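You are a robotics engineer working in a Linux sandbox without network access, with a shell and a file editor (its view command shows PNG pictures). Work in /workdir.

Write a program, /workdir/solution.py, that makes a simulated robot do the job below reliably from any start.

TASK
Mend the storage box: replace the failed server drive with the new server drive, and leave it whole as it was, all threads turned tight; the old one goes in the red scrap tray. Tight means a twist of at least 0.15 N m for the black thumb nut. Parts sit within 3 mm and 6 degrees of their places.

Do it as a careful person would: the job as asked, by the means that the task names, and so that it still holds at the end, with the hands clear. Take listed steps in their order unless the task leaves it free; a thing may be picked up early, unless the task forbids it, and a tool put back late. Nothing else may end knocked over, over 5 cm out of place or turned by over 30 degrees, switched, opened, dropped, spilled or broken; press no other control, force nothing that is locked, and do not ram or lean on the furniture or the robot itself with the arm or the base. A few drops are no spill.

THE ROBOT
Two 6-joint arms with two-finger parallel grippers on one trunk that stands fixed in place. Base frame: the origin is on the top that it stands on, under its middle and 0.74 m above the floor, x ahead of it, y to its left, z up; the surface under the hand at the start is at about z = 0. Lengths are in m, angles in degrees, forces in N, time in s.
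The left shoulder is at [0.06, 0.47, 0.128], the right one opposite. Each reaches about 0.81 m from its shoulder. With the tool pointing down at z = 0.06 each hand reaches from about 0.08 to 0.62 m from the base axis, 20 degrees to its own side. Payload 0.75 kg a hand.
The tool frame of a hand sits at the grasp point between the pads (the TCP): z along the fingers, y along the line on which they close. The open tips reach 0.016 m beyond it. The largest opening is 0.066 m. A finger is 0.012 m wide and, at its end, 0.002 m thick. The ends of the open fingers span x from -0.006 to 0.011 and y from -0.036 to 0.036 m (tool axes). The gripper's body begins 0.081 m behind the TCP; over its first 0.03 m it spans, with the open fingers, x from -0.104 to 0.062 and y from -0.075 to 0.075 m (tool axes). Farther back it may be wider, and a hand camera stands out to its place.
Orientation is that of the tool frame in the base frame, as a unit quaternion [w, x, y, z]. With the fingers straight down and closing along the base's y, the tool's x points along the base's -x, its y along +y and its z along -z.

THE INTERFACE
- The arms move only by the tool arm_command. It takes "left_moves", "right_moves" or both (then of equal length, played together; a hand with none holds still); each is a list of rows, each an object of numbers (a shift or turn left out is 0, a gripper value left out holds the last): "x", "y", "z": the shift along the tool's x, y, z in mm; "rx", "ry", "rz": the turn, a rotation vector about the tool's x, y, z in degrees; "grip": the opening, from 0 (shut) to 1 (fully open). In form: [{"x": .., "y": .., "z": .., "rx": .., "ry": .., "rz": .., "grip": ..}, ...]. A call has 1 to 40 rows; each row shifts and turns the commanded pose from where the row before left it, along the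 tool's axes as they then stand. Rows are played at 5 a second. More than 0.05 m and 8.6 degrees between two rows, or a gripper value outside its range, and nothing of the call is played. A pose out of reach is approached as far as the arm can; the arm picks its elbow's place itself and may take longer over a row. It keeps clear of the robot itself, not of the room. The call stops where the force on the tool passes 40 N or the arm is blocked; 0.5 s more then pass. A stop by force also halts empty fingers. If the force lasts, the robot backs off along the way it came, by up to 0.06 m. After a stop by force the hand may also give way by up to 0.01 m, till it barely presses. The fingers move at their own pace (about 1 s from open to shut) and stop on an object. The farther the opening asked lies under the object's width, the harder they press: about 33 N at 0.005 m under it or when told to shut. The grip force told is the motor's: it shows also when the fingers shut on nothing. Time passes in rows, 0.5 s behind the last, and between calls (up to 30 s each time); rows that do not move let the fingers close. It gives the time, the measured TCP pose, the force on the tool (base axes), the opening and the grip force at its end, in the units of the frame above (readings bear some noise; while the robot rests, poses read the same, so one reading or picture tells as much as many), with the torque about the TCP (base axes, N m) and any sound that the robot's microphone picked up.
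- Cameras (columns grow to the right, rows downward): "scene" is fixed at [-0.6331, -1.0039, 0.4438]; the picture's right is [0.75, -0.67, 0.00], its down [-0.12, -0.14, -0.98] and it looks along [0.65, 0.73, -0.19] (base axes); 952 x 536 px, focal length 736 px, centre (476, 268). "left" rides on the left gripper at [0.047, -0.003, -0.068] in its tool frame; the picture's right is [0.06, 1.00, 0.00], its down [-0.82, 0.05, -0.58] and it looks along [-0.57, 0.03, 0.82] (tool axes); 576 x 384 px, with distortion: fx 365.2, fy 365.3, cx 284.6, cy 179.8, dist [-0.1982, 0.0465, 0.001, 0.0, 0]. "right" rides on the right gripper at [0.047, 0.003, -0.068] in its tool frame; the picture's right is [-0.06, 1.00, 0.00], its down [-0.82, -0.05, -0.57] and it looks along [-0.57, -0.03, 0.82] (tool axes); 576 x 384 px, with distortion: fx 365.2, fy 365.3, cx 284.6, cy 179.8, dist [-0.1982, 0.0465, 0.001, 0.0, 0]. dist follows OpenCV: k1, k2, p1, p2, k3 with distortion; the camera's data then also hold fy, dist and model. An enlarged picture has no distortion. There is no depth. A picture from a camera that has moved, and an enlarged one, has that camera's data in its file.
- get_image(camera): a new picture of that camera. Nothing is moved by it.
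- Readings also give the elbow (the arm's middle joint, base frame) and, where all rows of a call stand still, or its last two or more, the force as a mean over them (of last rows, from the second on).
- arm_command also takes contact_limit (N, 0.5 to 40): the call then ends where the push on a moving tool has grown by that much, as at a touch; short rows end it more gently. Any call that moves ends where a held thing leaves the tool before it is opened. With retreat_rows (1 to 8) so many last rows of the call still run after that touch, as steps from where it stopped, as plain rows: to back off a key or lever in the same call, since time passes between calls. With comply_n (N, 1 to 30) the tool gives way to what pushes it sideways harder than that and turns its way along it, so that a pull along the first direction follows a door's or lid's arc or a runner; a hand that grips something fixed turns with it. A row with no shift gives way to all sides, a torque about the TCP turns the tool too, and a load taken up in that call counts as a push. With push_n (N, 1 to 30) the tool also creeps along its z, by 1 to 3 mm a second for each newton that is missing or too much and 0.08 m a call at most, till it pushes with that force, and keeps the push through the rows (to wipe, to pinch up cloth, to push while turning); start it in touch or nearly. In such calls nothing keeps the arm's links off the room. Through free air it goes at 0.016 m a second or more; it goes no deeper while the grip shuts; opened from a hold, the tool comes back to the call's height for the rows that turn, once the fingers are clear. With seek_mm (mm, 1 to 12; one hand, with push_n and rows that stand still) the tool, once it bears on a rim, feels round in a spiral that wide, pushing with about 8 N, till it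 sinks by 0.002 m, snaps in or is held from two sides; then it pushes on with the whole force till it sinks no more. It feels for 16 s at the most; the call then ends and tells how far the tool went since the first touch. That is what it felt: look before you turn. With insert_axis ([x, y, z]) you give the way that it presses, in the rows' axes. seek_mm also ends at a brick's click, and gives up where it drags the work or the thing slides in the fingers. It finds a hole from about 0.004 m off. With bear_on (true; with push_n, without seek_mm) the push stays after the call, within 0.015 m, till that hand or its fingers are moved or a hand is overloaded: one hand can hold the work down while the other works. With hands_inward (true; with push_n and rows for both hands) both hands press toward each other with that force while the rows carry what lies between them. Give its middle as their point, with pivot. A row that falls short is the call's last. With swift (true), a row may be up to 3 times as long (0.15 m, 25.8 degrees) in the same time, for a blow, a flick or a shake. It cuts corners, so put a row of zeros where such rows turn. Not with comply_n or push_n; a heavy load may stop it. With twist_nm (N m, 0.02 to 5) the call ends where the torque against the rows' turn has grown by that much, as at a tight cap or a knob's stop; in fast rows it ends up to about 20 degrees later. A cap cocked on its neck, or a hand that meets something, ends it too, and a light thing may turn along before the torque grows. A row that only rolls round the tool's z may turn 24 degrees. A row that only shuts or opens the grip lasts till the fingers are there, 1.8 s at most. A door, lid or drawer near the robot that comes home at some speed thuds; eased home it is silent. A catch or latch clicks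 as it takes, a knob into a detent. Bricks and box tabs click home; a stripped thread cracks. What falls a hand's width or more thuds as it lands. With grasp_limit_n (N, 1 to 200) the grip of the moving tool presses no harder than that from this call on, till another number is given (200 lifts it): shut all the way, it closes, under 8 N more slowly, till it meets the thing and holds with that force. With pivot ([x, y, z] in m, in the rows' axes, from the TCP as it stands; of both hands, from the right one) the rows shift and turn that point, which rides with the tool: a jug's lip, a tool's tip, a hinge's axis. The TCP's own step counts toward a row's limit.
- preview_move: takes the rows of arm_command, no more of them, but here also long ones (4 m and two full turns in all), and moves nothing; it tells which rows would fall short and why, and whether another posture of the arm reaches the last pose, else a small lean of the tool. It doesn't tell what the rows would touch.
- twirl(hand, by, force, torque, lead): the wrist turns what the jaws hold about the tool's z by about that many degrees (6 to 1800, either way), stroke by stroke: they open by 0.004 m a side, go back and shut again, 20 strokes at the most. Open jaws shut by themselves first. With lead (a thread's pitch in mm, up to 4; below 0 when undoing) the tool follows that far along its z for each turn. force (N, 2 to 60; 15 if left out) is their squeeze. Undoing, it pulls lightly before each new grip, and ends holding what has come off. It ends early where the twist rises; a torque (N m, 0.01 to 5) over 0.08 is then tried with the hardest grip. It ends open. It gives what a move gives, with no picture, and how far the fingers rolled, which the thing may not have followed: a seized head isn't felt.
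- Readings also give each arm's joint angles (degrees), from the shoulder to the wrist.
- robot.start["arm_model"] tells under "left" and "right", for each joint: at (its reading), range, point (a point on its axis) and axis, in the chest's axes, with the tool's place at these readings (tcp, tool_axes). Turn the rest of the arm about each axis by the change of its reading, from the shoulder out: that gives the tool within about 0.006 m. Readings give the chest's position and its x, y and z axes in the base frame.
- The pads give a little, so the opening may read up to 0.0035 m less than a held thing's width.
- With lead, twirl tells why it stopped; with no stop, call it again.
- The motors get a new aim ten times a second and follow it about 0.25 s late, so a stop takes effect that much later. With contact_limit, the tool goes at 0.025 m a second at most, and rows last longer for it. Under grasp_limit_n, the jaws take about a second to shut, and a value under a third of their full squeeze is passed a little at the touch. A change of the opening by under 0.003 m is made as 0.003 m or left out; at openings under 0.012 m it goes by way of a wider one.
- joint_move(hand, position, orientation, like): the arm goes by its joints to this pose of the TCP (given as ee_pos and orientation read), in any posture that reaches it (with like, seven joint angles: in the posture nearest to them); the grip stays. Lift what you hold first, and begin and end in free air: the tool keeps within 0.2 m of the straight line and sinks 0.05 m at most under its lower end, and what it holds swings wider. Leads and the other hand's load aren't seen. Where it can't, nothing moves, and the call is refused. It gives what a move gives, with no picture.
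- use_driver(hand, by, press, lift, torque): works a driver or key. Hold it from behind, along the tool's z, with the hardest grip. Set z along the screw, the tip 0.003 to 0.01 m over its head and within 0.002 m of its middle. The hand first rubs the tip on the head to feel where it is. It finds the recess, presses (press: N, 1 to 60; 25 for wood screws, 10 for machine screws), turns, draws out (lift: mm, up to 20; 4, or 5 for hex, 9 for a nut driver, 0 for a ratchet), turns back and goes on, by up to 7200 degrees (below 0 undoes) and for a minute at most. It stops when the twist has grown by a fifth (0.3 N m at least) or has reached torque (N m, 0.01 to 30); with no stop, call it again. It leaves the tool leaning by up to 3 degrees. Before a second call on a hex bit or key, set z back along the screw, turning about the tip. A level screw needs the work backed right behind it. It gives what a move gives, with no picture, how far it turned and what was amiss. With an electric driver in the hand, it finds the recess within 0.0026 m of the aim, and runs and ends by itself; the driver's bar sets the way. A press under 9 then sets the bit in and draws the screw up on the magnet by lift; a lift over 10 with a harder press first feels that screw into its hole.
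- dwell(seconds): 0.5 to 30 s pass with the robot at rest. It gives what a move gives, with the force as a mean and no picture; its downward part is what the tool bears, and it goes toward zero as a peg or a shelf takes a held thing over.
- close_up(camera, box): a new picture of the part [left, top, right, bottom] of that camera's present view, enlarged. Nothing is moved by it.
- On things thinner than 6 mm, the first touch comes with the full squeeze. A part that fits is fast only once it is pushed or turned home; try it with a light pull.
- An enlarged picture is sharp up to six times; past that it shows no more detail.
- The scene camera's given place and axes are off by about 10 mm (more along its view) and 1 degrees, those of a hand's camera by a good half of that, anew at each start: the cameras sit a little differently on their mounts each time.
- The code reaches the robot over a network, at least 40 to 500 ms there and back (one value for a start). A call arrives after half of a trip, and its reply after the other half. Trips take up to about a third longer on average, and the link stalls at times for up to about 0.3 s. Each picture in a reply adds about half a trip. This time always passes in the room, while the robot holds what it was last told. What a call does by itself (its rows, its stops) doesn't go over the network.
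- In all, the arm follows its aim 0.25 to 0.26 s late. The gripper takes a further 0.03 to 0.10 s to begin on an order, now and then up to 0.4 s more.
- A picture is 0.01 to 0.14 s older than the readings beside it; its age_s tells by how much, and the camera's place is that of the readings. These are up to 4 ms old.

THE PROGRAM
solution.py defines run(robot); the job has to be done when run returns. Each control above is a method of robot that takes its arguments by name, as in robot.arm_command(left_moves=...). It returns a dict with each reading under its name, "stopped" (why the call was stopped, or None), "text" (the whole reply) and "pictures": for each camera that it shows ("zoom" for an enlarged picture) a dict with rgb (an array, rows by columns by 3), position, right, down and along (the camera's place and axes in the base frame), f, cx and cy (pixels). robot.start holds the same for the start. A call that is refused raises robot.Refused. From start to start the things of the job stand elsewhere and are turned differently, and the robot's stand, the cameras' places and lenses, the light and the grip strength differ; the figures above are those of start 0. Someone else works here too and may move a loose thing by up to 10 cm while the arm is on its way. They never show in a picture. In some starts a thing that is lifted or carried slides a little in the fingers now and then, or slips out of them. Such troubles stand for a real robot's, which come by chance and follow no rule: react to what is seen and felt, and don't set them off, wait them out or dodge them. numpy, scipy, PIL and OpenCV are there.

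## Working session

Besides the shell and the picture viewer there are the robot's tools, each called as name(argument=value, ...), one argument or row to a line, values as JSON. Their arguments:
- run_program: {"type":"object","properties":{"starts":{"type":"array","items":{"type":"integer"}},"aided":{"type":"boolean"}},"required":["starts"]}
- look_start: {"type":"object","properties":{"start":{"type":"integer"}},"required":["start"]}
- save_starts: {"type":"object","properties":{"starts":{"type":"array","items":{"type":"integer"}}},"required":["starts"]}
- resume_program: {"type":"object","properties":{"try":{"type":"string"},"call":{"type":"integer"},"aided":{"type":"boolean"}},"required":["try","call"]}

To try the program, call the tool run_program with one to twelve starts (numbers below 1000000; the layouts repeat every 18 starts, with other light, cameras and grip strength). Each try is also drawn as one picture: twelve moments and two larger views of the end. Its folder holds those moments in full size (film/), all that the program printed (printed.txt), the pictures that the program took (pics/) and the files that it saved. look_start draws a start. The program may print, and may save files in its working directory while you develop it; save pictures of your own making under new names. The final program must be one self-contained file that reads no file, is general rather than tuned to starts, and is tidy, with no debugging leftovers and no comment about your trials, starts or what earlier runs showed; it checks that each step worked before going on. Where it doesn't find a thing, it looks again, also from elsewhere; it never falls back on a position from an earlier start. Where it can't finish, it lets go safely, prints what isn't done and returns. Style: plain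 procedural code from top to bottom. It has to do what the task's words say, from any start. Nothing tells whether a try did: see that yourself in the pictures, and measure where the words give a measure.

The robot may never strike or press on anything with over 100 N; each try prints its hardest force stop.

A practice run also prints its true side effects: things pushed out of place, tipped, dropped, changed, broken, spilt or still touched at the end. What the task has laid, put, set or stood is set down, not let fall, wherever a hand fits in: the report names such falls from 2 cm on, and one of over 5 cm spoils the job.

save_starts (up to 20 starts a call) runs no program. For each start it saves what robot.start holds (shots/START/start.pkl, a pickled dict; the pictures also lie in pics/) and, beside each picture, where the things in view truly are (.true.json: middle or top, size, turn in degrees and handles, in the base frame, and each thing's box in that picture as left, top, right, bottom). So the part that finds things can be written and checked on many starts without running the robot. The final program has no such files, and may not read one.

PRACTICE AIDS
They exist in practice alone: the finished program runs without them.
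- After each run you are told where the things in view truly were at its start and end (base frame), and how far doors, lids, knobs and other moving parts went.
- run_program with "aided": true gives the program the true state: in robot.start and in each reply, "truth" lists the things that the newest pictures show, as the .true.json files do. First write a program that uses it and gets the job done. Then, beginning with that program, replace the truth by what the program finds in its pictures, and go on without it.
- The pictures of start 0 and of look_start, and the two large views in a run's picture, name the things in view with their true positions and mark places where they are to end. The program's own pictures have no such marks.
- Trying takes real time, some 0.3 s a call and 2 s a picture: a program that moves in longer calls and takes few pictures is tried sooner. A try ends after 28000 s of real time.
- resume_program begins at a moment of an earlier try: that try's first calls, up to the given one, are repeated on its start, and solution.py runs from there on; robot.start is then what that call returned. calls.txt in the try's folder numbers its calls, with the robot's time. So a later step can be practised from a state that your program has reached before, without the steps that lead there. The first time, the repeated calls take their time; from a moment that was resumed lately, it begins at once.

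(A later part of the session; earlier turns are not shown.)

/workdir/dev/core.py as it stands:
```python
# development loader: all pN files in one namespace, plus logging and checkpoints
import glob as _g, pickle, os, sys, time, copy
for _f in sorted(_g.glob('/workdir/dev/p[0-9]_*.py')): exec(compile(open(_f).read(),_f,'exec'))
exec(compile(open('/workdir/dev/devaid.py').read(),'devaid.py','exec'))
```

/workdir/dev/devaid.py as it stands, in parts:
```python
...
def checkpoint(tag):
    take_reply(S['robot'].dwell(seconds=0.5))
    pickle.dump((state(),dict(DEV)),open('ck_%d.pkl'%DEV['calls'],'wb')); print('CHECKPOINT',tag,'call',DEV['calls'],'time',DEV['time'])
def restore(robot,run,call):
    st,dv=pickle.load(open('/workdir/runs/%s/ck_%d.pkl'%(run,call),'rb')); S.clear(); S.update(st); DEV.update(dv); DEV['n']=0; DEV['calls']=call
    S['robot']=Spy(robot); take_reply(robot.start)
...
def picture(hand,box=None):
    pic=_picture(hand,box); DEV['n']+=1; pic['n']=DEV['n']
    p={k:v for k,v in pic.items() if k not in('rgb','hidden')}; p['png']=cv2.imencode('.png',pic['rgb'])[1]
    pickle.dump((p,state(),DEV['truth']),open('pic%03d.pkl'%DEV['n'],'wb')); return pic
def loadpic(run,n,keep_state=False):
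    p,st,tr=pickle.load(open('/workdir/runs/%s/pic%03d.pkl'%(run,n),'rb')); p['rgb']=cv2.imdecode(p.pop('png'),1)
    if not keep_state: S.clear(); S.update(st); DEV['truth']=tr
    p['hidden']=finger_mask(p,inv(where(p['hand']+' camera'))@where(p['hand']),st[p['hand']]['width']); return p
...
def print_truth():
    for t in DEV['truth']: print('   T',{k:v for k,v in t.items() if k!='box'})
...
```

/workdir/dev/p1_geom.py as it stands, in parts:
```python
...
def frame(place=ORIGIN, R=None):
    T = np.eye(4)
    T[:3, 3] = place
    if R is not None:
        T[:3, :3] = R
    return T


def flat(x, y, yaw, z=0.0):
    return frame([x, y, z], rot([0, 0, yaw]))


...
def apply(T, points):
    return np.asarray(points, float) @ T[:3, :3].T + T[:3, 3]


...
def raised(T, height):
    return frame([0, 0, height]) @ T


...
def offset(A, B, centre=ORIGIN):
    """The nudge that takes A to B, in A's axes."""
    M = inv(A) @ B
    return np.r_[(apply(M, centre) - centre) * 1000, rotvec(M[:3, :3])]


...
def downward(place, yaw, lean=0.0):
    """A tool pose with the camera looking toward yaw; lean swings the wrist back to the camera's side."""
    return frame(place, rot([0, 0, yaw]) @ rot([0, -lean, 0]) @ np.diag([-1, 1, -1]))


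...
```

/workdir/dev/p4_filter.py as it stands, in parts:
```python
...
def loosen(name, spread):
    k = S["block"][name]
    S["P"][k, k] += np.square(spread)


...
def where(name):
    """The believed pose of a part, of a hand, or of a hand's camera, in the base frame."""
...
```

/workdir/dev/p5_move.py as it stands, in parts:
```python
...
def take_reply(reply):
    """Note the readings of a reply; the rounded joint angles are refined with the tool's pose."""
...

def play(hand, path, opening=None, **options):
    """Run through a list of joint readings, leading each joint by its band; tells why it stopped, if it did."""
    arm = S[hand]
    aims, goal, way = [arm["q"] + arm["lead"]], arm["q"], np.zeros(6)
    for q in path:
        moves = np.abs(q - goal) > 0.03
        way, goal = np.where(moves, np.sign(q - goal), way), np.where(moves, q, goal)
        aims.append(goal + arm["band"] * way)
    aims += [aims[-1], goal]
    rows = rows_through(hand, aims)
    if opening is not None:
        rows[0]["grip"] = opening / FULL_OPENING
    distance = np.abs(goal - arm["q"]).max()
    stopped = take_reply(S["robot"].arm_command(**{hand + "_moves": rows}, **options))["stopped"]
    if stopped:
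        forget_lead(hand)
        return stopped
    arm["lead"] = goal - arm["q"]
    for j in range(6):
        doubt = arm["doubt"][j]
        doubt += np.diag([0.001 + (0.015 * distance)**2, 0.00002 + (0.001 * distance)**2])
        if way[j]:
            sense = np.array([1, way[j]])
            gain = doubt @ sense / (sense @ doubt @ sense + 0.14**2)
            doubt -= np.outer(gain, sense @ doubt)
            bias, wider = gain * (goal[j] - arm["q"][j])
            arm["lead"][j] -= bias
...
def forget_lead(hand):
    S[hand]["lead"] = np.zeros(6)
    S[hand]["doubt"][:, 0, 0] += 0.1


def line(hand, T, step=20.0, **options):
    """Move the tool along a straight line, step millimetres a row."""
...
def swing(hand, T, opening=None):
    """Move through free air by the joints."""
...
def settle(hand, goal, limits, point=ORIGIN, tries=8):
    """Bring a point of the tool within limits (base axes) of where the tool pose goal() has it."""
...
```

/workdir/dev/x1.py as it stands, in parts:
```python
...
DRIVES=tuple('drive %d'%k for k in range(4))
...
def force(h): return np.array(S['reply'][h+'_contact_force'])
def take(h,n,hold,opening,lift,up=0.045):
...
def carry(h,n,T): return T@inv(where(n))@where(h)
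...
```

View /workdir/pics/a.png

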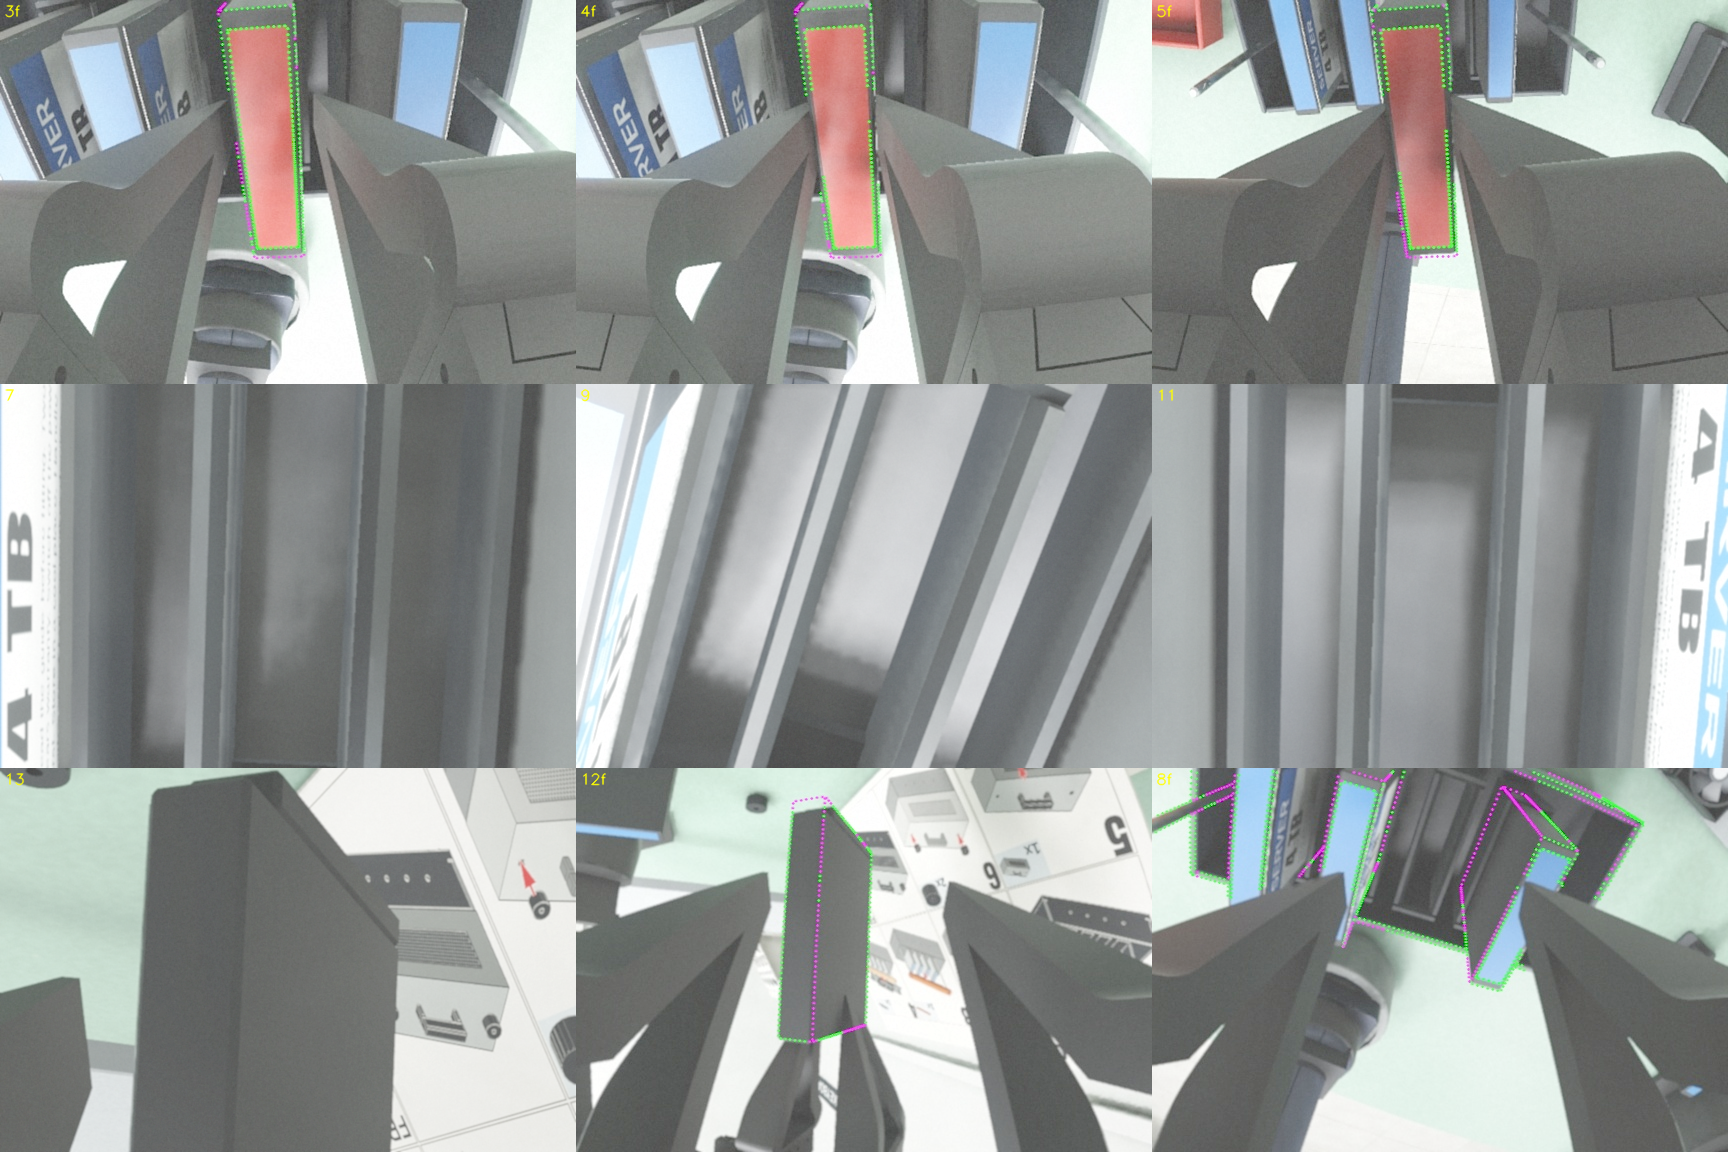

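```bash
cd /workdir
cat > solution.py <<'E'
import sys; sys.path.insert(0,'/workdir/dev')
from x1 import *
def run(robot):
    restore(robot,'017_start0',299)
    C=lambda *p:apply(where('chassis'),np.array(p)/1000)
    h='right'; n='drive 2'
    P=lambda z,dx=0,dy=0:carry(h,n,where('chassis')@frame([dx/1000,dy/1000,z/1000])@SEAT[n])
    def rep(t): print(t,offset(where('chassis')@SEAT[n],where(n)),force(h),S[h]['width'])
    for dx,dy in ((0,0),(2.5,0),(0,2.5),(-4,0)):
        print('---',dx,dy)
        line(h,P(45,dx,dy),10); settle(h,lambda:P(45,dx,dy),[.7,.7,2,.5,.5,.7],[0,0,0.098]); rep('hover')
        for z in (30,20,10,5,2,0,-3):
            print(line(h,P(z,dx*(z>15),dy*(z>15)),3,contact_limit=10)); rep(z)
        r=take_reply(S['robot'].arm_command(right_moves=[{}]*10,push_n=15)); rep('push'); print([k for k in r if 'left' not in k and 'right' not in k])
        forget_lead(h); see(picture(h),n); rep('seen')
        for z in (1,2,3,4,6,10):
            line(h,P(z),3); rep(z)
    line(h,P(110),10); print_truth()
E
```

```text
(no output)
```

resume_program(
  try="017_start0",
  call=299,
  aided=true,
)

```text
start 0: the program ran to its end; ended at 813 s after 94 calls; force stops 0; side effects: wj nas failed is still touched; picture: runs/018_start0/film.png
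truly, at the start (base frame, m): storage box chassis middle [0.154, 0.017, 0.079], turned -76.0 degrees; storage box hood middle [0.154, 0.017, 0.125], turned -76.0 degrees; new server drive middle [0.158, -0.245, 0.054], turned -90.0 degrees; black thumb nut middle [0.132, 0.105, 0.158], turned -76.0 degrees; black thumb nut middle [0.176, -0.07, 0.158], turned -76.0 degrees; red scrap tray middle [0.193, 0.245, 0.018], turned -90.0 degrees; leaflet middle [0.457, -0.28, 0.133], turned -93.0 degrees
truly, at the end (base frame, m): storage box chassis middle [0.154, 0.018, 0.079], turned -76.0 degrees; orange clamp bar middle [0.297, 0.479, 0.007], turned -90.0 degrees; fan bridge middle [0.295, -0.099, 0.009], turned -90.0 degrees; storage box hood middle [0.405, 0.169, 0.056], turned -50.0 degrees; server drive middle [0.141, 0.07, 0.066], turned -76.0 degrees; server drive middle [0.15, 0.035, 0.066], turned -76.0 degrees; new server drive middle [0.158, -0.245, 0.054], turned -90.0 degrees; server drive middle [0.167, -0.035, 0.066], turned -76.0 degrees; black thumb nut middle [0.357, 0.418, 0.008], turned 29.0 degrees; failed server drive middle [0.157, 0.002, 0.16], turned -76.0 degrees; scrap tray top [0.193, 0.245, 0.004], turned -90.0 degrees; red scrap tray middle [0.193, 0.245, 0.018], turned -90.0 degrees; leaflet middle [0.457, -0.28, 0.133], turned -93.0 degrees
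-1.9 -6.6 13.9] 0.0145
['stopped', 'text', 'time', 'chest position', 'chest axes', 'truth', 'pictures']
   pic 4 right drive 2 score 0.92 n 246 [-0.11  0.12 -0.09 -0.24 -0.06 -0.09] 
seen [-0.82  0.84  1.25 -0.19 -0.07 -0.  ] [-1.9 -6.6 13.9] 0.0145
1 [-1.38  1.09  1.32  0.07  0.46 -0.1 ] [-1.7 -7.6 12.9] 0.0145
2 [-0.68  1.3   1.16  0.2  -0.25 -0.08] [-1.7 -7.  13.1] 0.0145
3 [-0.96  1.25  1.31  0.12  0.23 -0.12] [-1.9 -5.8  9.8] 0.0145
4 [-0.63  1.09  1.38  0.04  0.06  0.2 ] [-0.5 -1.2  9.2] 0.0145
6 [-0.23  0.83  1.27 -0.03 -0.05  0.05] [-0.4 -5.   4.6] 0.0145
10 [ 1.01  0.17  1.43 -0.15 -0.45 -0.09] [-0.1 -1.2  1.2] 0.0145
   T {'name': 'storage box chassis', 'centre': [0.154, 0.018, 0.079], 'size': [0.22, 0.104, 0.157], 'yaw': -76.0, 'tilt': 0, 'foot_top_z': [0.0, 0.157]}
   T {'name': 'orange clamp bar', 'centre': [0.297, 0.479, 0.007], 'size': [0.2, 0.024, 0.014], 'yaw': -90.0, 'tilt': 0, 'foot_top_z': [0.0, 0.014]}
   T {'name': 'fan bridge', 'centre': [0.295, -0.099, 0.009], 'size': [0.2, 0.052, 0.018], 'yaw': -90.0, 'tilt': 0, 'foot_top_z': [0.0, 0.018]}
   T {'name': 'storage box hood', 'centre': [0.405, 0.169, 0.056], 'size': [0.22, 0.104, 0.112], 'yaw': -50.0, 'tilt': 0, 'foot_top_z': [0.0, 0.112]}
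   T {'name': 'server drive', 'centre': [0.141, 0.07, 0.066], 'size': [0.015, 0.07, 0.1], 'yaw': -76.0, 'tilt': 0, 'foot_top_z': [0.016, 0.116]}
   T {'name': 'server drive', 'centre': [0.15, 0.035, 0.066], 'size': [0.015, 0.07, 0.1], 'yaw': -76.0, 'tilt': 0, 'foot_top_z': [0.016, 0.116]}
   T {'name': 'new server drive', 'centre': [0.158, -0.245, 0.054], 'size': [0.015, 0.07, 0.1], 'yaw': -90.0, 'tilt': 0, 'foot_top_z': [0.004, 0.104]}
   T {'name': 'server drive', 'centre': [0.167, -0.035, 0.066], 'size': [0.015, 0.07, 0.1], 'yaw': -76.0, 'tilt': 0, 'foot_top_z': [0.016, 0.116]}
   T {'name': 'black thumb nut', 'centre': [0.357, 0.418, 0.008], 'size': [0.024, 0.024, 0.015], 'yaw': 29.0, 'tilt': 0, 'foot_top_z': [0.0, 0.015]}
   T {'name': 'failed server drive', 'centre': [0.157, 0.002, 0.16], 'size': [0.015, 0.07, 0.1], 'yaw': -76.0, 'tilt': 0, 'foot_top_z': [0.11, 0.21]}
   T {'name': 'scrap tray', 'top': [0.193, 0.245, 0.004], 'size': [0.13, 0.16], 'yaw': -90.0}
   T {'name': 'red scrap tray', 'centre': [0.193, 0.245, 0.018], 'size': [0.14, 0.17, 0.035], 'yaw': -90.0, 'tilt': 0, 'foot_top_z': [0.0, 0.035]}
   T {'name': 'leaflet', 'centre': [0.457, -0.28, 0.133], 'size': [0.42, 0.193, 0.265], 'yaw': -93.0, 'tilt': 0, 'foot_top_z': [0.0, 0.265]}
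```

```bash
cd /workdir; cat runs/018_start0/printed.txt | cut -c1-330 | grep -v "  T " | grep -v "^None"
```

```text
--- 0 0
hover [-0.31 -1.35 43.23 -0.31  0.28  0.07] [1.3 4.6 1.1] 0.0145
30 [ 0.79 -1.41 26.08 -0.25 -0.28  0.12] [ 0.   1.  -2.1] 0.0145
20 [-0.3  -0.69 19.11 -0.27  0.03 -0.01] [-0.3  2.2 -1.4] 0.0145
10 [ 0.04 -0.92 10.1  -0.18  0.07  0.04] [ 0.6  1.3 -1.4] 0.0145
5 [ 0.61 -1.07  4.01 -0.19  0.    0.04] [-1.7 -4.6 -4.2] 0.0145
2 [ 0.7  -0.91  1.32 -0.07  0.06  0.11] [-2.2 -4.8 -4. ] 0.0145
0 [-0.08 -0.9   1.22 -0.05  0.09  0.14] [-1.1 -4.3 -2.5] 0.0145
   [315 arm_command] stopped in row 4 (right hand): the force on the tool changed by as much as was asked; the commanded pose now lies on the row's line, as far along as the tool got
stopped in row 4 (right hand): the force on the tool changed by as much as was asked; the commanded pose now lies on the row's line, as far along as the tool got
-3 [ 0.18 -0.86  1.12 -0.05  0.05 -0.04] [ 0.1 -1.9 -0.8] 0.0145
push [-1.32  0.44  0.83  0.45  0.88 -0.24] [-0.2  0.3 16.1] 0.0145
['stopped', 'text', 'time', 'chest position', 'chest axes', 'truth', 'pictures']
   pic 1 right drive 2 score 0.92 n 245 [-0.23  0.07  0.08 -0.2  -0.07  0.12] 
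seen [-1.3   0.3   0.85  0.34  0.82 -0.19] [-0.2  0.3 16.1] 0.0145
1 [-0.12  0.49  0.83  0.06 -0.08 -0.13] [ 0.3 -0.1 14. ] 0.0145
2 [-0.29  0.43  0.86  0.09  0.04 -0.14] [-1.7 -1.5 10. ] 0.0145
3 [-0.19  0.4   0.85  0.08  0.05 -0.08] [-0.5 -2.7  8.7] 0.0145
4 [ 0.29  0.06  0.94 -0.05 -0.18 -0.08] [-0.9 -4.   6.2] 0.0145
6 [ 0.22 -0.21  0.91 -0.16 -0.15  0.16] [-1.3 -3.8  3.9] 0.0145
10 [ 0.79 -0.28  2.5  -0.19 -0.52  0.15] [-0.6 -1.  -1. ] 0.0145
--- 2.5 0
hover [ 2.96 -0.59 43.87  0.24 -0.04  0.13] [-0.5  1.8 -2.9] 0.0145
30 [ 2.76 -1.64 29.95 -0.03 -0.    0.11] [-0.6 -2.1 -3.2] 0.0145
20 [ 2.53 -0.69 18.34 -0.05 -0.19  0.06] [ 0.5  7.3 -1.5] 0.0145
10 [ 2.59 -0.42  8.79 -0.21 -0.55 -0.23] [-2.6 -4.7 -3.2] 0.0145
5 [ 1.86 -0.4   3.51 -0.12 -0.28  0.06] [-0.4  4.5 -1. ] 0.0145
2 [ 1.45 -0.32  1.34 -0.04 -0.14 -0.1 ] [-0.1  3.7  1. ] 0.0145
0 [ 0.32  0.53  1.36  0.06  0.11 -0.06] [-0.1  3.8  1.7] 0.0145
-3 [ 0.16  0.65  1.26  0.11  0.14 -0.21] [0.2 3.2 4.5] 0.0145
push [-1.52  1.81  1.09  0.63  0.96 -0.24] [-1.1 -2.4 14.7] 0.0145
['stopped', 'text', 'time', 'chest position', 'chest axes', 'truth', 'pictures']
   pic 2 right drive 2 score 0.90 n 243 [-0.16  0.27  0.   -0.23 -0.03  0.03] 
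seen [-1.53  1.69  1.07  0.52  0.94 -0.23] [-1.1 -2.4 14.7] 0.0145
1 [-1.02  1.21  0.99  0.21  0.3  -0.14] [-1.4 -7.6 10.1] 0.0145
2 [-1.01  1.3   1.08  0.19  0.19 -0.1 ] [ 0.   1.3 11.9] 0.0145
3 [-0.61  0.92  1.06  0.12  0.11  0.18] [ 0.  -2.   7.6] 0.0145
4 [-0.66  0.88  1.15  0.06  0.08  0.01] [-0.5 -1.5  6.2] 0.0145
6 [ 0.04  0.66  1.22  0.02 -0.05  0.01] [-1.  -1.   3.2] 0.0145
10 [ 1.57 -0.18  2.88 -0.22 -0.45  0.03] [ 0.2 -2.3 -1.1] 0.0145
--- 0 2.5
hover [ 0.72  1.5  44.64  0.08 -0.16  0.1 ] [-1.2 -0.9 -1.8] 0.0145
30 [ 0.53  1.42 27.79 -0.34 -0.32 -0.02] [ 1.   6.1 -0.6] 0.0145
20 [ 0.46  1.43 20.83  0.02  0.14  0.16] [ 0.   0.3 -2.4] 0.0145
10 [ 1.23  0.94  9.54  0.23 -0.3  -0.04] [-1.  -2.1 -3.6] 0.0145
5 [ 0.68  1.22  3.52 -0.15 -0.2  -0.2 ] [ 0.5  2.5 -2.3] 0.0145
2 [ 0.26  1.32  2.54  0.1  -0.15 -0.05] [-0.2  1.1 -1.4] 0.0145
0 [ 0.06  1.34  1.14  0.12 -0.03 -0.06] [0.9 3.8 1.6] 0.0145
-3 [-0.29  1.54  1.06  0.24  0.17 -0.05] [-0.1  1.   1.9] 0.0145
push [-1.57  2.19  0.88  0.63  0.96 -0.04] [ 0.5 -3.3 15. ] 0.0145
['stopped', 'text', 'time', 'chest position', 'chest axes', 'truth', 'pictures']
   pic 3 right drive 2 score 0.89 n 238 [-0.14  0.31 -0.11 -0.22 -0.02 -0.14] 
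seen [-1.58  2.09  0.84  0.53  0.94 -0.07] [ 0.5 -3.3 15. ] 0.0145
1 [-1.06  1.71  0.85  0.22  0.31 -0.07] [-0.8 -3.9 12.8] 0.0145
2 [-1.09  1.67  0.86  0.21  0.39 -0.08] [-0.7  1.2 12.5] 0.0145
3 [-0.87  1.65  0.91  0.08  0.04 -0.08] [ 0.1 -1.6  7.8] 0.0145
4 [-0.65  1.41  0.93  0.11  0.11 -0.07] [2.1 3.4 9.8] 0.0145
6 [-0.46  1.25  0.92  0.1   0.1  -0.06] [2.3 3.1 5.6] 0.0145
10 [ 1.51  0.13  3.67 -0.12 -0.37 -0.02] [-0.1  0.8 -0.3] 0.0145
--- -4 0
hover [-2.87 -0.04 44.22 -0.28  0.09  0.1 ] [-1.  -1.8  0.1] 0.0145
30 [-2.33  0.23 27.56 -0.2  -0.59  0.01] [-0.5 -6.3 -3.5] 0.0146
20 [-2.6   0.93 21.1   0.03 -0.16 -0.18] [-0.5 -5.  -0.1] 0.0146
10 [-1.95  0.59  9.47 -0.05  0.46 -0.03] [ 0.4 -5.4 -3.4] 0.0145
5 [-1.64  0.95  4.74  0.1   0.23  0.  ] [0.2 3.9 0.1] 0.0145
2 [-1.52  0.5   1.74  0.11  0.27  0.03] [ 0.  -4.2 -3.1] 0.0145
   [383 arm_command] stopped in row 3 (right hand): the force on the tool changed by as much as was asked; the commanded pose now lies on the row's line, as far along as the tool got
stopped in row 3 (right hand): the force on the tool changed by as much as was asked; the commanded pose now lies on the row's line, as far along as the tool got
0 [-1.29  0.43  1.64  0.09  0.24  0.02] [-0.1 -2.1  0.1] 0.0145
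   [384 arm_command] stopped in row 4 (right hand): the force on the tool changed by as much as was asked; the commanded pose now lies on the row's line, as far along as the tool got
stopped in row 4 (right hand): the force on the tool changed by as much as was asked; the commanded pose now lies on the row's line, as far along as the tool got
-3 [-0.55  0.08  1.69 -0.08 -0.06  0.01] [-0.6 -5.9 -2.6] 0.0145
push [-0.85  0.98  1.28 -0.08 -0.03  0.01] [-1.9 -6.6 13.9] 0.0145
['stopped', 'text', 'time', 'chest position', 'chest axes', 'truth', 'pictures']
   pic 4 right drive 2 score 0.92 n 246 [-0.11  0.12 -0.09 -0.24 -0.06 -0.09] 
seen [-0.82  0.84  1.25 -0.19 -0.07 -0.  ] [-1.9 -6.6 13.9] 0.0145
1 [-1.38  1.09  1.32  0.07  0.46 -0.1 ] [-1.7 -7.6 12.9] 0.0145
2 [-0.68  1.3   1.16  0.2  -0.25 -0.08] [-1.7 -7.  13.1] 0.0145
3 [-0.96  1.25  1.31  0.12  0.23 -0.12] [-1.9 -5.8  9.8] 0.0145
4 [-0.63  1.09  1.38  0.04  0.06  0.2 ] [-0.5 -1.2  9.2] 0.0145
6 [-0.23  0.83  1.27 -0.03 -0.05  0.05] [-0.4 -5.   4.6] 0.0145
10 [ 1.01  0.17  1.43 -0.15 -0.45 -0.09] [-0.1 -1.2  1.2] 0.0145
```

```bash
cd /workdir && python - <<'E'
import sys; sys.path.insert(0,'dev')
from core import *
for n in (2,3,4):
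    loadpic('017_start0',n); print(offset(where('chassis')@SEAT['drive 2'],where('drive 2')))
p='/workdir/dev/p5_move.py'; s=open(p).read()
s=s.replace('def play(hand, path, opening=None, **options):','def play(hand, path, opening=None, free=True, **options):')
s=s.replace('''    arm["lead"] = goal - arm["q"]
    for j in range(6):''','''    arm["lead"] = goal - arm["q"]
    for j in range(6) if free else ():''')
open(p,'w').write(s)
E
cat > solution.py <<'E'
import sys; sys.path.insert(0,'/workdir/dev')
from x1 import *
def run(robot):
    restore(robot,'017_start0',299)
    h='right'; n='drive 2'
    P=lambda z,dx=0,dy=0:carry(h,n,where('chassis')@frame([dx/1000,dy/1000,z/1000])@SEAT[n])
    def rep(t): print(t,offset(where('chassis')@SEAT[n],where(n)),force(h),S[h]['width'])
    line(h,P(45),10); settle(h,lambda:P(45),[.7,.7,2,.5,.5,.7],[0,0,0.098]); rep('hover')
    for z in (10,3,0,-3,-6,-9,-12,-15,-18,-21,-24,-27):
        st=line(h,P(z),6,free=False); rep(z)
        if st or force(h)[2]>33: break
    for z in (-8,0,2,4,6,8,10,14):
        line(h,P(z),6,free=False); rep(z)
    see(picture(h),n); print_truth()
E
```

```text
[0. 0. 0. 0. 0. 0.]
[ 0.02  0.04  0.01 -0.01  0.01 -0.04]
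[ 0.04 -0.02 -0.04 -0.01  0.01 -0.04]
```

resume_program(
  try="017_start0",
  call=299,
  aided=true,
)

```text
start 0: the program ran to its end; ended at 689 s after 25 calls; force stops 0; side effects: wj nas failed is still touched; picture: runs/019_start0/film.png
truly, at the start (base frame, m): storage box chassis middle [0.154, 0.017, 0.079], turned -76.0 degrees; storage box hood middle [0.154, 0.017, 0.125], turned -76.0 degrees; new server drive middle [0.158, -0.245, 0.054], turned -90.0 degrees; black thumb nut middle [0.132, 0.105, 0.158], turned -76.0 degrees; black thumb nut middle [0.176, -0.07, 0.158], turned -76.0 degrees; red scrap tray middle [0.193, 0.245, 0.018], turned -90.0 degrees; leaflet middle [0.457, -0.28, 0.133], turned -93.0 degrees
truly, at the end (base frame, m): storage box chassis middle [0.154, 0.018, 0.079], turned -76.0 degrees; orange clamp bar middle [0.297, 0.479, 0.007], turned -90.0 degrees; fan bridge middle [0.295, -0.099, 0.009], turned -90.0 degrees; storage box hood middle [0.405, 0.169, 0.056], turned -50.0 degrees; server drive middle [0.141, 0.07, 0.066], turned -76.0 degrees; server drive middle [0.15, 0.035, 0.066], turned -76.0 degrees; new server drive middle [0.158, -0.245, 0.054], turned -90.0 degrees; server drive middle [0.167, -0.035, 0.066], turned -76.0 degrees; black thumb nut middle [0.357, 0.418, 0.008], turned 29.0 degrees; failed server drive middle [0.159, 0.001, 0.079], turned -76.0 degrees; scrap tray top [0.193, 0.245, 0.004], turned -90.0 degrees; red scrap tray middle [0.193, 0.245, 0.018], turned -90.0 degrees; leaflet middle [0.457, -0.28, 0.133], turned -93.0 degrees
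.0146
-8 [-0.74  0.45 -0.5   0.32  0.7  -0.01] [ 0.4 -0.8  7.6] 0.0145
0 [ 0.42 -0.22 -0.5  -0.1  -0.08 -0.01] [-1.5  0.1  1. ] 0.0145
2 [ 0.5  -0.35 -0.5  -0.11 -0.1  -0.01] [-1.  -1.  -1.5] 0.0145
4 [ 0.5  -0.35 -0.5  -0.11 -0.1  -0.01] [-1.8 -3.8 -6.4] 0.0145
   [320 arm_command] heard: pop
6 [-0.07 -0.1   4.6  -0.09 -0.03  0.04] [ 0.5  2.8 -0.6] 0.0145
8 [-0.04 -0.28  6.09 -0.15 -0.1   0.04] [ 0.2 -0.1 -2.3] 0.0145
10 [ 0.14 -0.51  7.69 -0.27 -0.14  0.01] [-0.4 -1.  -2.8] 0.0145
14 [-0.17  0.18 12.09 -0.14 -0.11  0.02] [ 1.4  3.7 -1. ] 0.0145
   pic 1 right drive 2 score 0.90 n 236 [-0.05 -0.09  0.28 -0.14 -0.02 -0.05] 
   T {'name': 'storage box chassis', 'centre': [0.154, 0.018, 0.079], 'size': [0.22, 0.104, 0.157], 'yaw': -76.0, 'tilt': 0, 'foot_top_z': [0.0, 0.157]}
   T {'name': 'orange clamp bar', 'centre': [0.297, 0.479, 0.007], 'size': [0.2, 0.024, 0.014], 'yaw': -90.0, 'tilt': 0, 'foot_top_z': [0.0, 0.014]}
   T {'name': 'fan bridge', 'centre': [0.295, -0.099, 0.009], 'size': [0.2, 0.052, 0.018], 'yaw': -90.0, 'tilt': 0, 'foot_top_z': [0.0, 0.018]}
   T {'name': 'storage box hood', 'centre': [0.405, 0.169, 0.056], 'size': [0.22, 0.104, 0.112], 'yaw': -50.0, 'tilt': 0, 'foot_top_z': [0.0, 0.112]}
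   T {'name': 'server drive', 'centre': [0.141, 0.07, 0.066], 'size': [0.015, 0.07, 0.1], 'yaw': -76.0, 'tilt': 0, 'foot_top_z': [0.016, 0.116]}
   T {'name': 'server drive', 'centre': [0.15, 0.035, 0.066], 'size': [0.015, 0.07, 0.1], 'yaw': -76.0, 'tilt': 0, 'foot_top_z': [0.016, 0.116]}
   T {'name': 'new server drive', 'centre': [0.158, -0.245, 0.054], 'size': [0.015, 0.07, 0.1], 'yaw': -90.0, 'tilt': 0, 'foot_top_z': [0.004, 0.104]}
   T {'name': 'server drive', 'centre': [0.167, -0.035, 0.066], 'size': [0.015, 0.07, 0.1], 'yaw': -76.0, 'tilt': 0, 'foot_top_z': [0.016, 0.116]}
   T {'name': 'black thumb nut', 'centre': [0.357, 0.418, 0.008], 'size': [0.024, 0.024, 0.015], 'yaw': 29.0, 'tilt': 0, 'foot_top_z': [0.0, 0.015]}
   T {'name': 'failed server drive', 'centre': [0.159, 0.001, 0.079], 'size': [0.015, 0.07, 0.1], 'yaw': -76.0, 'tilt': 0, 'foot_top_z': [0.029, 0.129]}
   T {'name': 'scrap tray', 'top': [0.193, 0.245, 0.004], 'size': [0.13, 0.16], 'yaw': -90.0}
   T {'name': 'red scrap tray', 'centre': [0.193, 0.245, 0.018], 'size': [0.14, 0.17, 0.035], 'yaw': -90.0, 'tilt': 0, 'foot_top_z': [0.0, 0.035]}
   T {'name': 'leaflet', 'centre': [0.457, -0.28, 0.133], 'size': [0.42, 0.193, 0.265], 'yaw': -93.0, 'tilt': 0, 'foot_top_z': [0.0, 0.265]}
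```

```bash
cd /workdir; cat runs/019_start0/printed.txt | cut -c1-330 | grep -v "  T " | grep -v "^None"; grep failed runs/019_start0/printed.txt
```

```text
hover [ 0.11 -0.48 45.29 -0.26 -0.05  0.08] [1.  2.1 2.5] 0.0145
10 [ 0.24 -0.34  7.99 -0.23 -0.19 -0.09] [ 0.4 -0.2 -1.6] 0.0145
3 [-0.14 -0.03  3.11  0.12 -0.08  0.02] [1.5 1.8 0.3] 0.0145
0 [-0.16  0.01  1.02  0.04  0.06  0.02] [-1.2 -2.9 -1.2] 0.0145
-3 [-0.44  0.22  0.94  0.09  0.19  0.01] [1.2 0.9 7.2] 0.0145
-6 [-0.95  0.65  0.89  0.32  0.61  0.01] [-0.3 -3.6  6.9] 0.0145
-9 [-1.35  0.89  0.81  0.38  0.78 -0.01] [ 0.8 -1.5  9.9] 0.0145
-12 [-1.83  1.25  0.76  0.55  1.1  -0.01] [-0.7 -5.2 12.1] 0.0145
   [311 arm_command] heard: snap
-15 [-1.45  0.93 -0.32  0.62  1.22 -0.1 ] [ -3.2 -10.1  11.7] 0.0145
-18 [-1.59  0.97 -0.29  0.65  1.3  -0.1 ] [-2.6 -9.7 15.3] 0.0145
-21 [-1.72  1.   -0.29  0.66  1.38 -0.04] [ -4.1 -14.5  18.4] 0.0145
-24 [-2.12  1.22 -0.35  0.8   1.61  0.01] [ -5.  -17.8  18.6] 0.0145
-27 [-2.74  1.62 -0.38  0.98  2.04 -0.05] [ -4.4 -18.4  21.4] 0.0146
-8 [-0.74  0.45 -0.5   0.32  0.7  -0.01] [ 0.4 -0.8  7.6] 0.0145
0 [ 0.42 -0.22 -0.5  -0.1  -0.08 -0.01] [-1.5  0.1  1. ] 0.0145
2 [ 0.5  -0.35 -0.5  -0.11 -0.1  -0.01] [-1.  -1.  -1.5] 0.0145
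4 [ 0.5  -0.35 -0.5  -0.11 -0.1  -0.01] [-1.8 -3.8 -6.4] 0.0145
   [320 arm_command] heard: pop
6 [-0.07 -0.1   4.6  -0.09 -0.03  0.04] [ 0.5  2.8 -0.6] 0.0145
8 [-0.04 -0.28  6.09 -0.15 -0.1   0.04] [ 0.2 -0.1 -2.3] 0.0145
10 [ 0.14 -0.51  7.69 -0.27 -0.14  0.01] [-0.4 -1.  -2.8] 0.0145
14 [-0.17  0.18 12.09 -0.14 -0.11  0.02] [ 1.4  3.7 -1. ] 0.0145
   pic 1 right drive 2 score 0.90 n 236 [-0.05 -0.09  0.28 -0.14 -0.02 -0.05] 
   T {'name': 'failed server drive', 'centre': [0.159, 0.001, 0.079], 'size': [0.015, 0.07, 0.1], 'yaw': -76.0, 'tilt': 0, 'foot_top_z': [0.029, 0.129]}
```

```bash
cd /workdir
cat >> dev/devaid.py <<'E'
_play=play
def play(hand,path,*a,**k):
    r=_play(hand,path,*a,**k)
    with open('log.txt','a') as f: print(hand,*S[hand]['q'],*S[hand]['lead'],*S['reply'][hand+'_contact_force'],*S['reply'][hand+'_torque'],file=f)
    return r
E
cat > solution.py <<'E'
import sys; sys.path.insert(0,'/workdir/dev')
from x1 import *
def run(robot):
    restore(robot,'016_start0',275)
    C=lambda *p:apply(where('chassis'),np.array(p)/1000)
    h='left'; n='bar'
    swing(h,raised(where(n)@downward([0,0,0.0195],0,10),0.2))
    take(h,n,downward([0,0,0.0195],0,10),0.045,0.02)
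    line(h,raised(where(h),0.2))
    P=lambda z,dx=0,dy=0,a=0:carry(h,n,where('chassis')@flat(dx/1000,dy/1000,a,0.155+z/1000))
    def rep(t): print(t,offset(where('chassis')@frame([0,0,0.155]),where(n)),force(h),S['reply'][h+'_torque'],S[h]['width'])
    swing(h,P(50)); line(h,P(10)); p=picture(h); see(p,n); see(p,'chassis',DRIVES); checkpoint('bar hover')
    for dx,dy,a in ((0,0,0),(0,0,0),(0,0,0),(1.5,0,0),(0,1.5,0),(0,0,1),(-1.5,0,0),(0,-1.5,0),(0,0,-1),(2.5,0,0),(0,2.5,0),(0,0,0)):
        print('---',dx,dy,a)
        line(h,P(4,dx,dy,a),5); print(settle(h,lambda:P(3,dx,dy,a),[.5,.5,1.2,.5,.5,.3],tries=12)); rep('hover')
        for z in (-1,-4,-7):
            line(h,P(z,dx,dy,a),3,free=False); rep(z)
        p=picture(h); loosen(n,[.2,.1,.2,.1,1.5,.1]); see(p,n); see(p,'chassis',DRIVES); rep('seen')
        line(h,P(4,dx,dy,a),5,free=False)
    print_truth()
E
```

```text
(no output)
```

resume_program(
  try="016_start0",
  call=275,
  aided=true,
)

```text
start 0: the program ran to its end; ended at 814 s after 134 calls; force stops 0; side effects: wj nas bar is still touched; picture: runs/020_start0/film.png
truly, at the start (base frame, m): storage box chassis middle [0.154, 0.017, 0.079], turned -76.0 degrees; storage box hood middle [0.154, 0.017, 0.125], turned -76.0 degrees; new server drive middle [0.158, -0.245, 0.054], turned -90.0 degrees; black thumb nut middle [0.132, 0.105, 0.158], turned -76.0 degrees; black thumb nut middle [0.176, -0.07, 0.158], turned -76.0 degrees; red scrap tray middle [0.193, 0.245, 0.018], turned -90.0 degrees; leaflet middle [0.457, -0.28, 0.133], turned -93.0 degrees
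truly, at the end (base frame, m): storage box chassis middle [0.154, 0.018, 0.079], turned -76.0 degrees; orange clamp bar middle [0.154, 0.016, 0.166], turned -76.0 degrees; fan bridge middle [0.295, -0.099, 0.009], turned -90.0 degrees; storage box hood middle [0.405, 0.169, 0.056], turned -50.0 degrees; server drive middle [0.141, 0.07, 0.066], turned -76.0 degrees; server drive middle [0.15, 0.035, 0.066], turned -76.0 degrees; new server drive middle [0.158, -0.245, 0.054], turned -90.0 degrees; server drive middle [0.167, -0.034, 0.066], turned -76.0 degrees; black thumb nut middle [0.264, -0.359, 0.008], turned -4.0 degrees; failed server drive middle [0.159, 0.0, 0.066], turned -76.0 degrees; red scrap tray middle [0.193, 0.245, 0.018], turned -90.0 degrees; leaflet middle [0.457, -0.28, 0.133], turned -93.0 degrees
.07 -0.02  0.01  0.07] 
seen [ 1.34  1.8  -0.56 -0.22  0.01 -0.06] [ 0.9 -1.8  3.6] [0.17, 0.08, -0.01] 0.023
--- 0 0 0
1.8214686209454545
hover [ 0.71  0.72  3.67 -0.25 -0.5   0.06] [ 0.2 -0.8 -0.9] [-0.05, -0.02, -0.01] 0.023
-1 [ 0.74 -0.83 -0.46  0.01 -0.06  0.19] [ 0.1  0.1 -0.6] [0.05, 0.04, -0.01] 0.023
-4 [-0.77 -0.66 -1.66 -0.01 -0.06  0.1 ] [ 0.1  2.4 -1.3] [0.03, -0.03, -0.02] 0.023
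-7 [ 0.41 -0.57 -6.67  0.07  0.08 -0.08] [ 0.5 -0.1 -2.3] [-0.06, -0.02, -0.02] 0.023
   pic 17 left bar score 0.99 n 173 [-0.12 -0.05 -0.25 -0.01  0.36 -0.07] 
   pic 17 left chassis score 0.91 n 184 [ 0.22  0.1   0.18  0.02 -0.06  0.04] 
seen [ 0.13 -0.66 -6.82  0.05  0.5  -0.14] [ 0.5 -0.1 -2.3] [-0.06, -0.02, -0.02] 0.023
   T {'name': 'storage box chassis', 'centre': [0.154, 0.018, 0.079], 'size': [0.22, 0.104, 0.157], 'yaw': -76.0, 'tilt': 0, 'foot_top_z': [0.0, 0.157]}
   T {'name': 'orange clamp bar', 'centre': [0.153, 0.016, 0.166], 'size': [0.2, 0.024, 0.014], 'yaw': -76.0, 'tilt': 0, 'foot_top_z': [0.159, 0.173]}
   T {'name': 'fan bridge', 'centre': [0.295, -0.099, 0.009], 'size': [0.2, 0.052, 0.018], 'yaw': -90.0, 'tilt': 0, 'foot_top_z': [0.0, 0.018]}
   T {'name': 'storage box hood', 'centre': [0.405, 0.169, 0.056], 'size': [0.22, 0.104, 0.112], 'yaw': -50.0, 'tilt': 0, 'foot_top_z': [0.0, 0.112]}
   T {'name': 'server drive', 'centre': [0.141, 0.07, 0.066], 'size': [0.015, 0.07, 0.1], 'yaw': -76.0, 'tilt': 0, 'foot_top_z': [0.016, 0.116]}
   T {'name': 'server drive', 'centre': [0.15, 0.035, 0.066], 'size': [0.015, 0.07, 0.1], 'yaw': -76.0, 'tilt': 0, 'foot_top_z': [0.016, 0.116]}
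   T {'name': 'new server drive', 'centre': [0.158, -0.245, 0.054], 'size': [0.015, 0.07, 0.1], 'yaw': -90.0, 'tilt': 0, 'foot_top_z': [0.004, 0.104]}
   T {'name': 'server drive', 'centre': [0.167, -0.034, 0.066], 'size': [0.015, 0.07, 0.1], 'yaw': -76.0, 'tilt': 0, 'foot_top_z': [0.016, 0.116]}
   T {'name': 'black thumb nut', 'centre': [0.264, -0.359, 0.008], 'size': [0.024, 0.024, 0.015], 'yaw': -4.0, 'tilt': 0, 'foot_top_z': [0.0, 0.015]}
   T {'name': 'failed server drive', 'centre': [0.159, 0.0, 0.066], 'size': [0.015, 0.07, 0.1], 'yaw': -76.0, 'tilt': 0, 'foot_top_z': [0.016, 0.116]}
   T {'name': 'red scrap tray', 'centre': [0.193, 0.245, 0.018], 'size': [0.14, 0.17, 0.035], 'yaw': -90.0, 'tilt': 0, 'foot_top_z': [0.0, 0.035]}
   T {'name': 'leaflet', 'centre': [0.457, -0.28, 0.133], 'size': [0.42, 0.193, 0.265], 'yaw': -93.0, 'tilt': 0, 'foot_top_z': [0.0, 0.265]}
```

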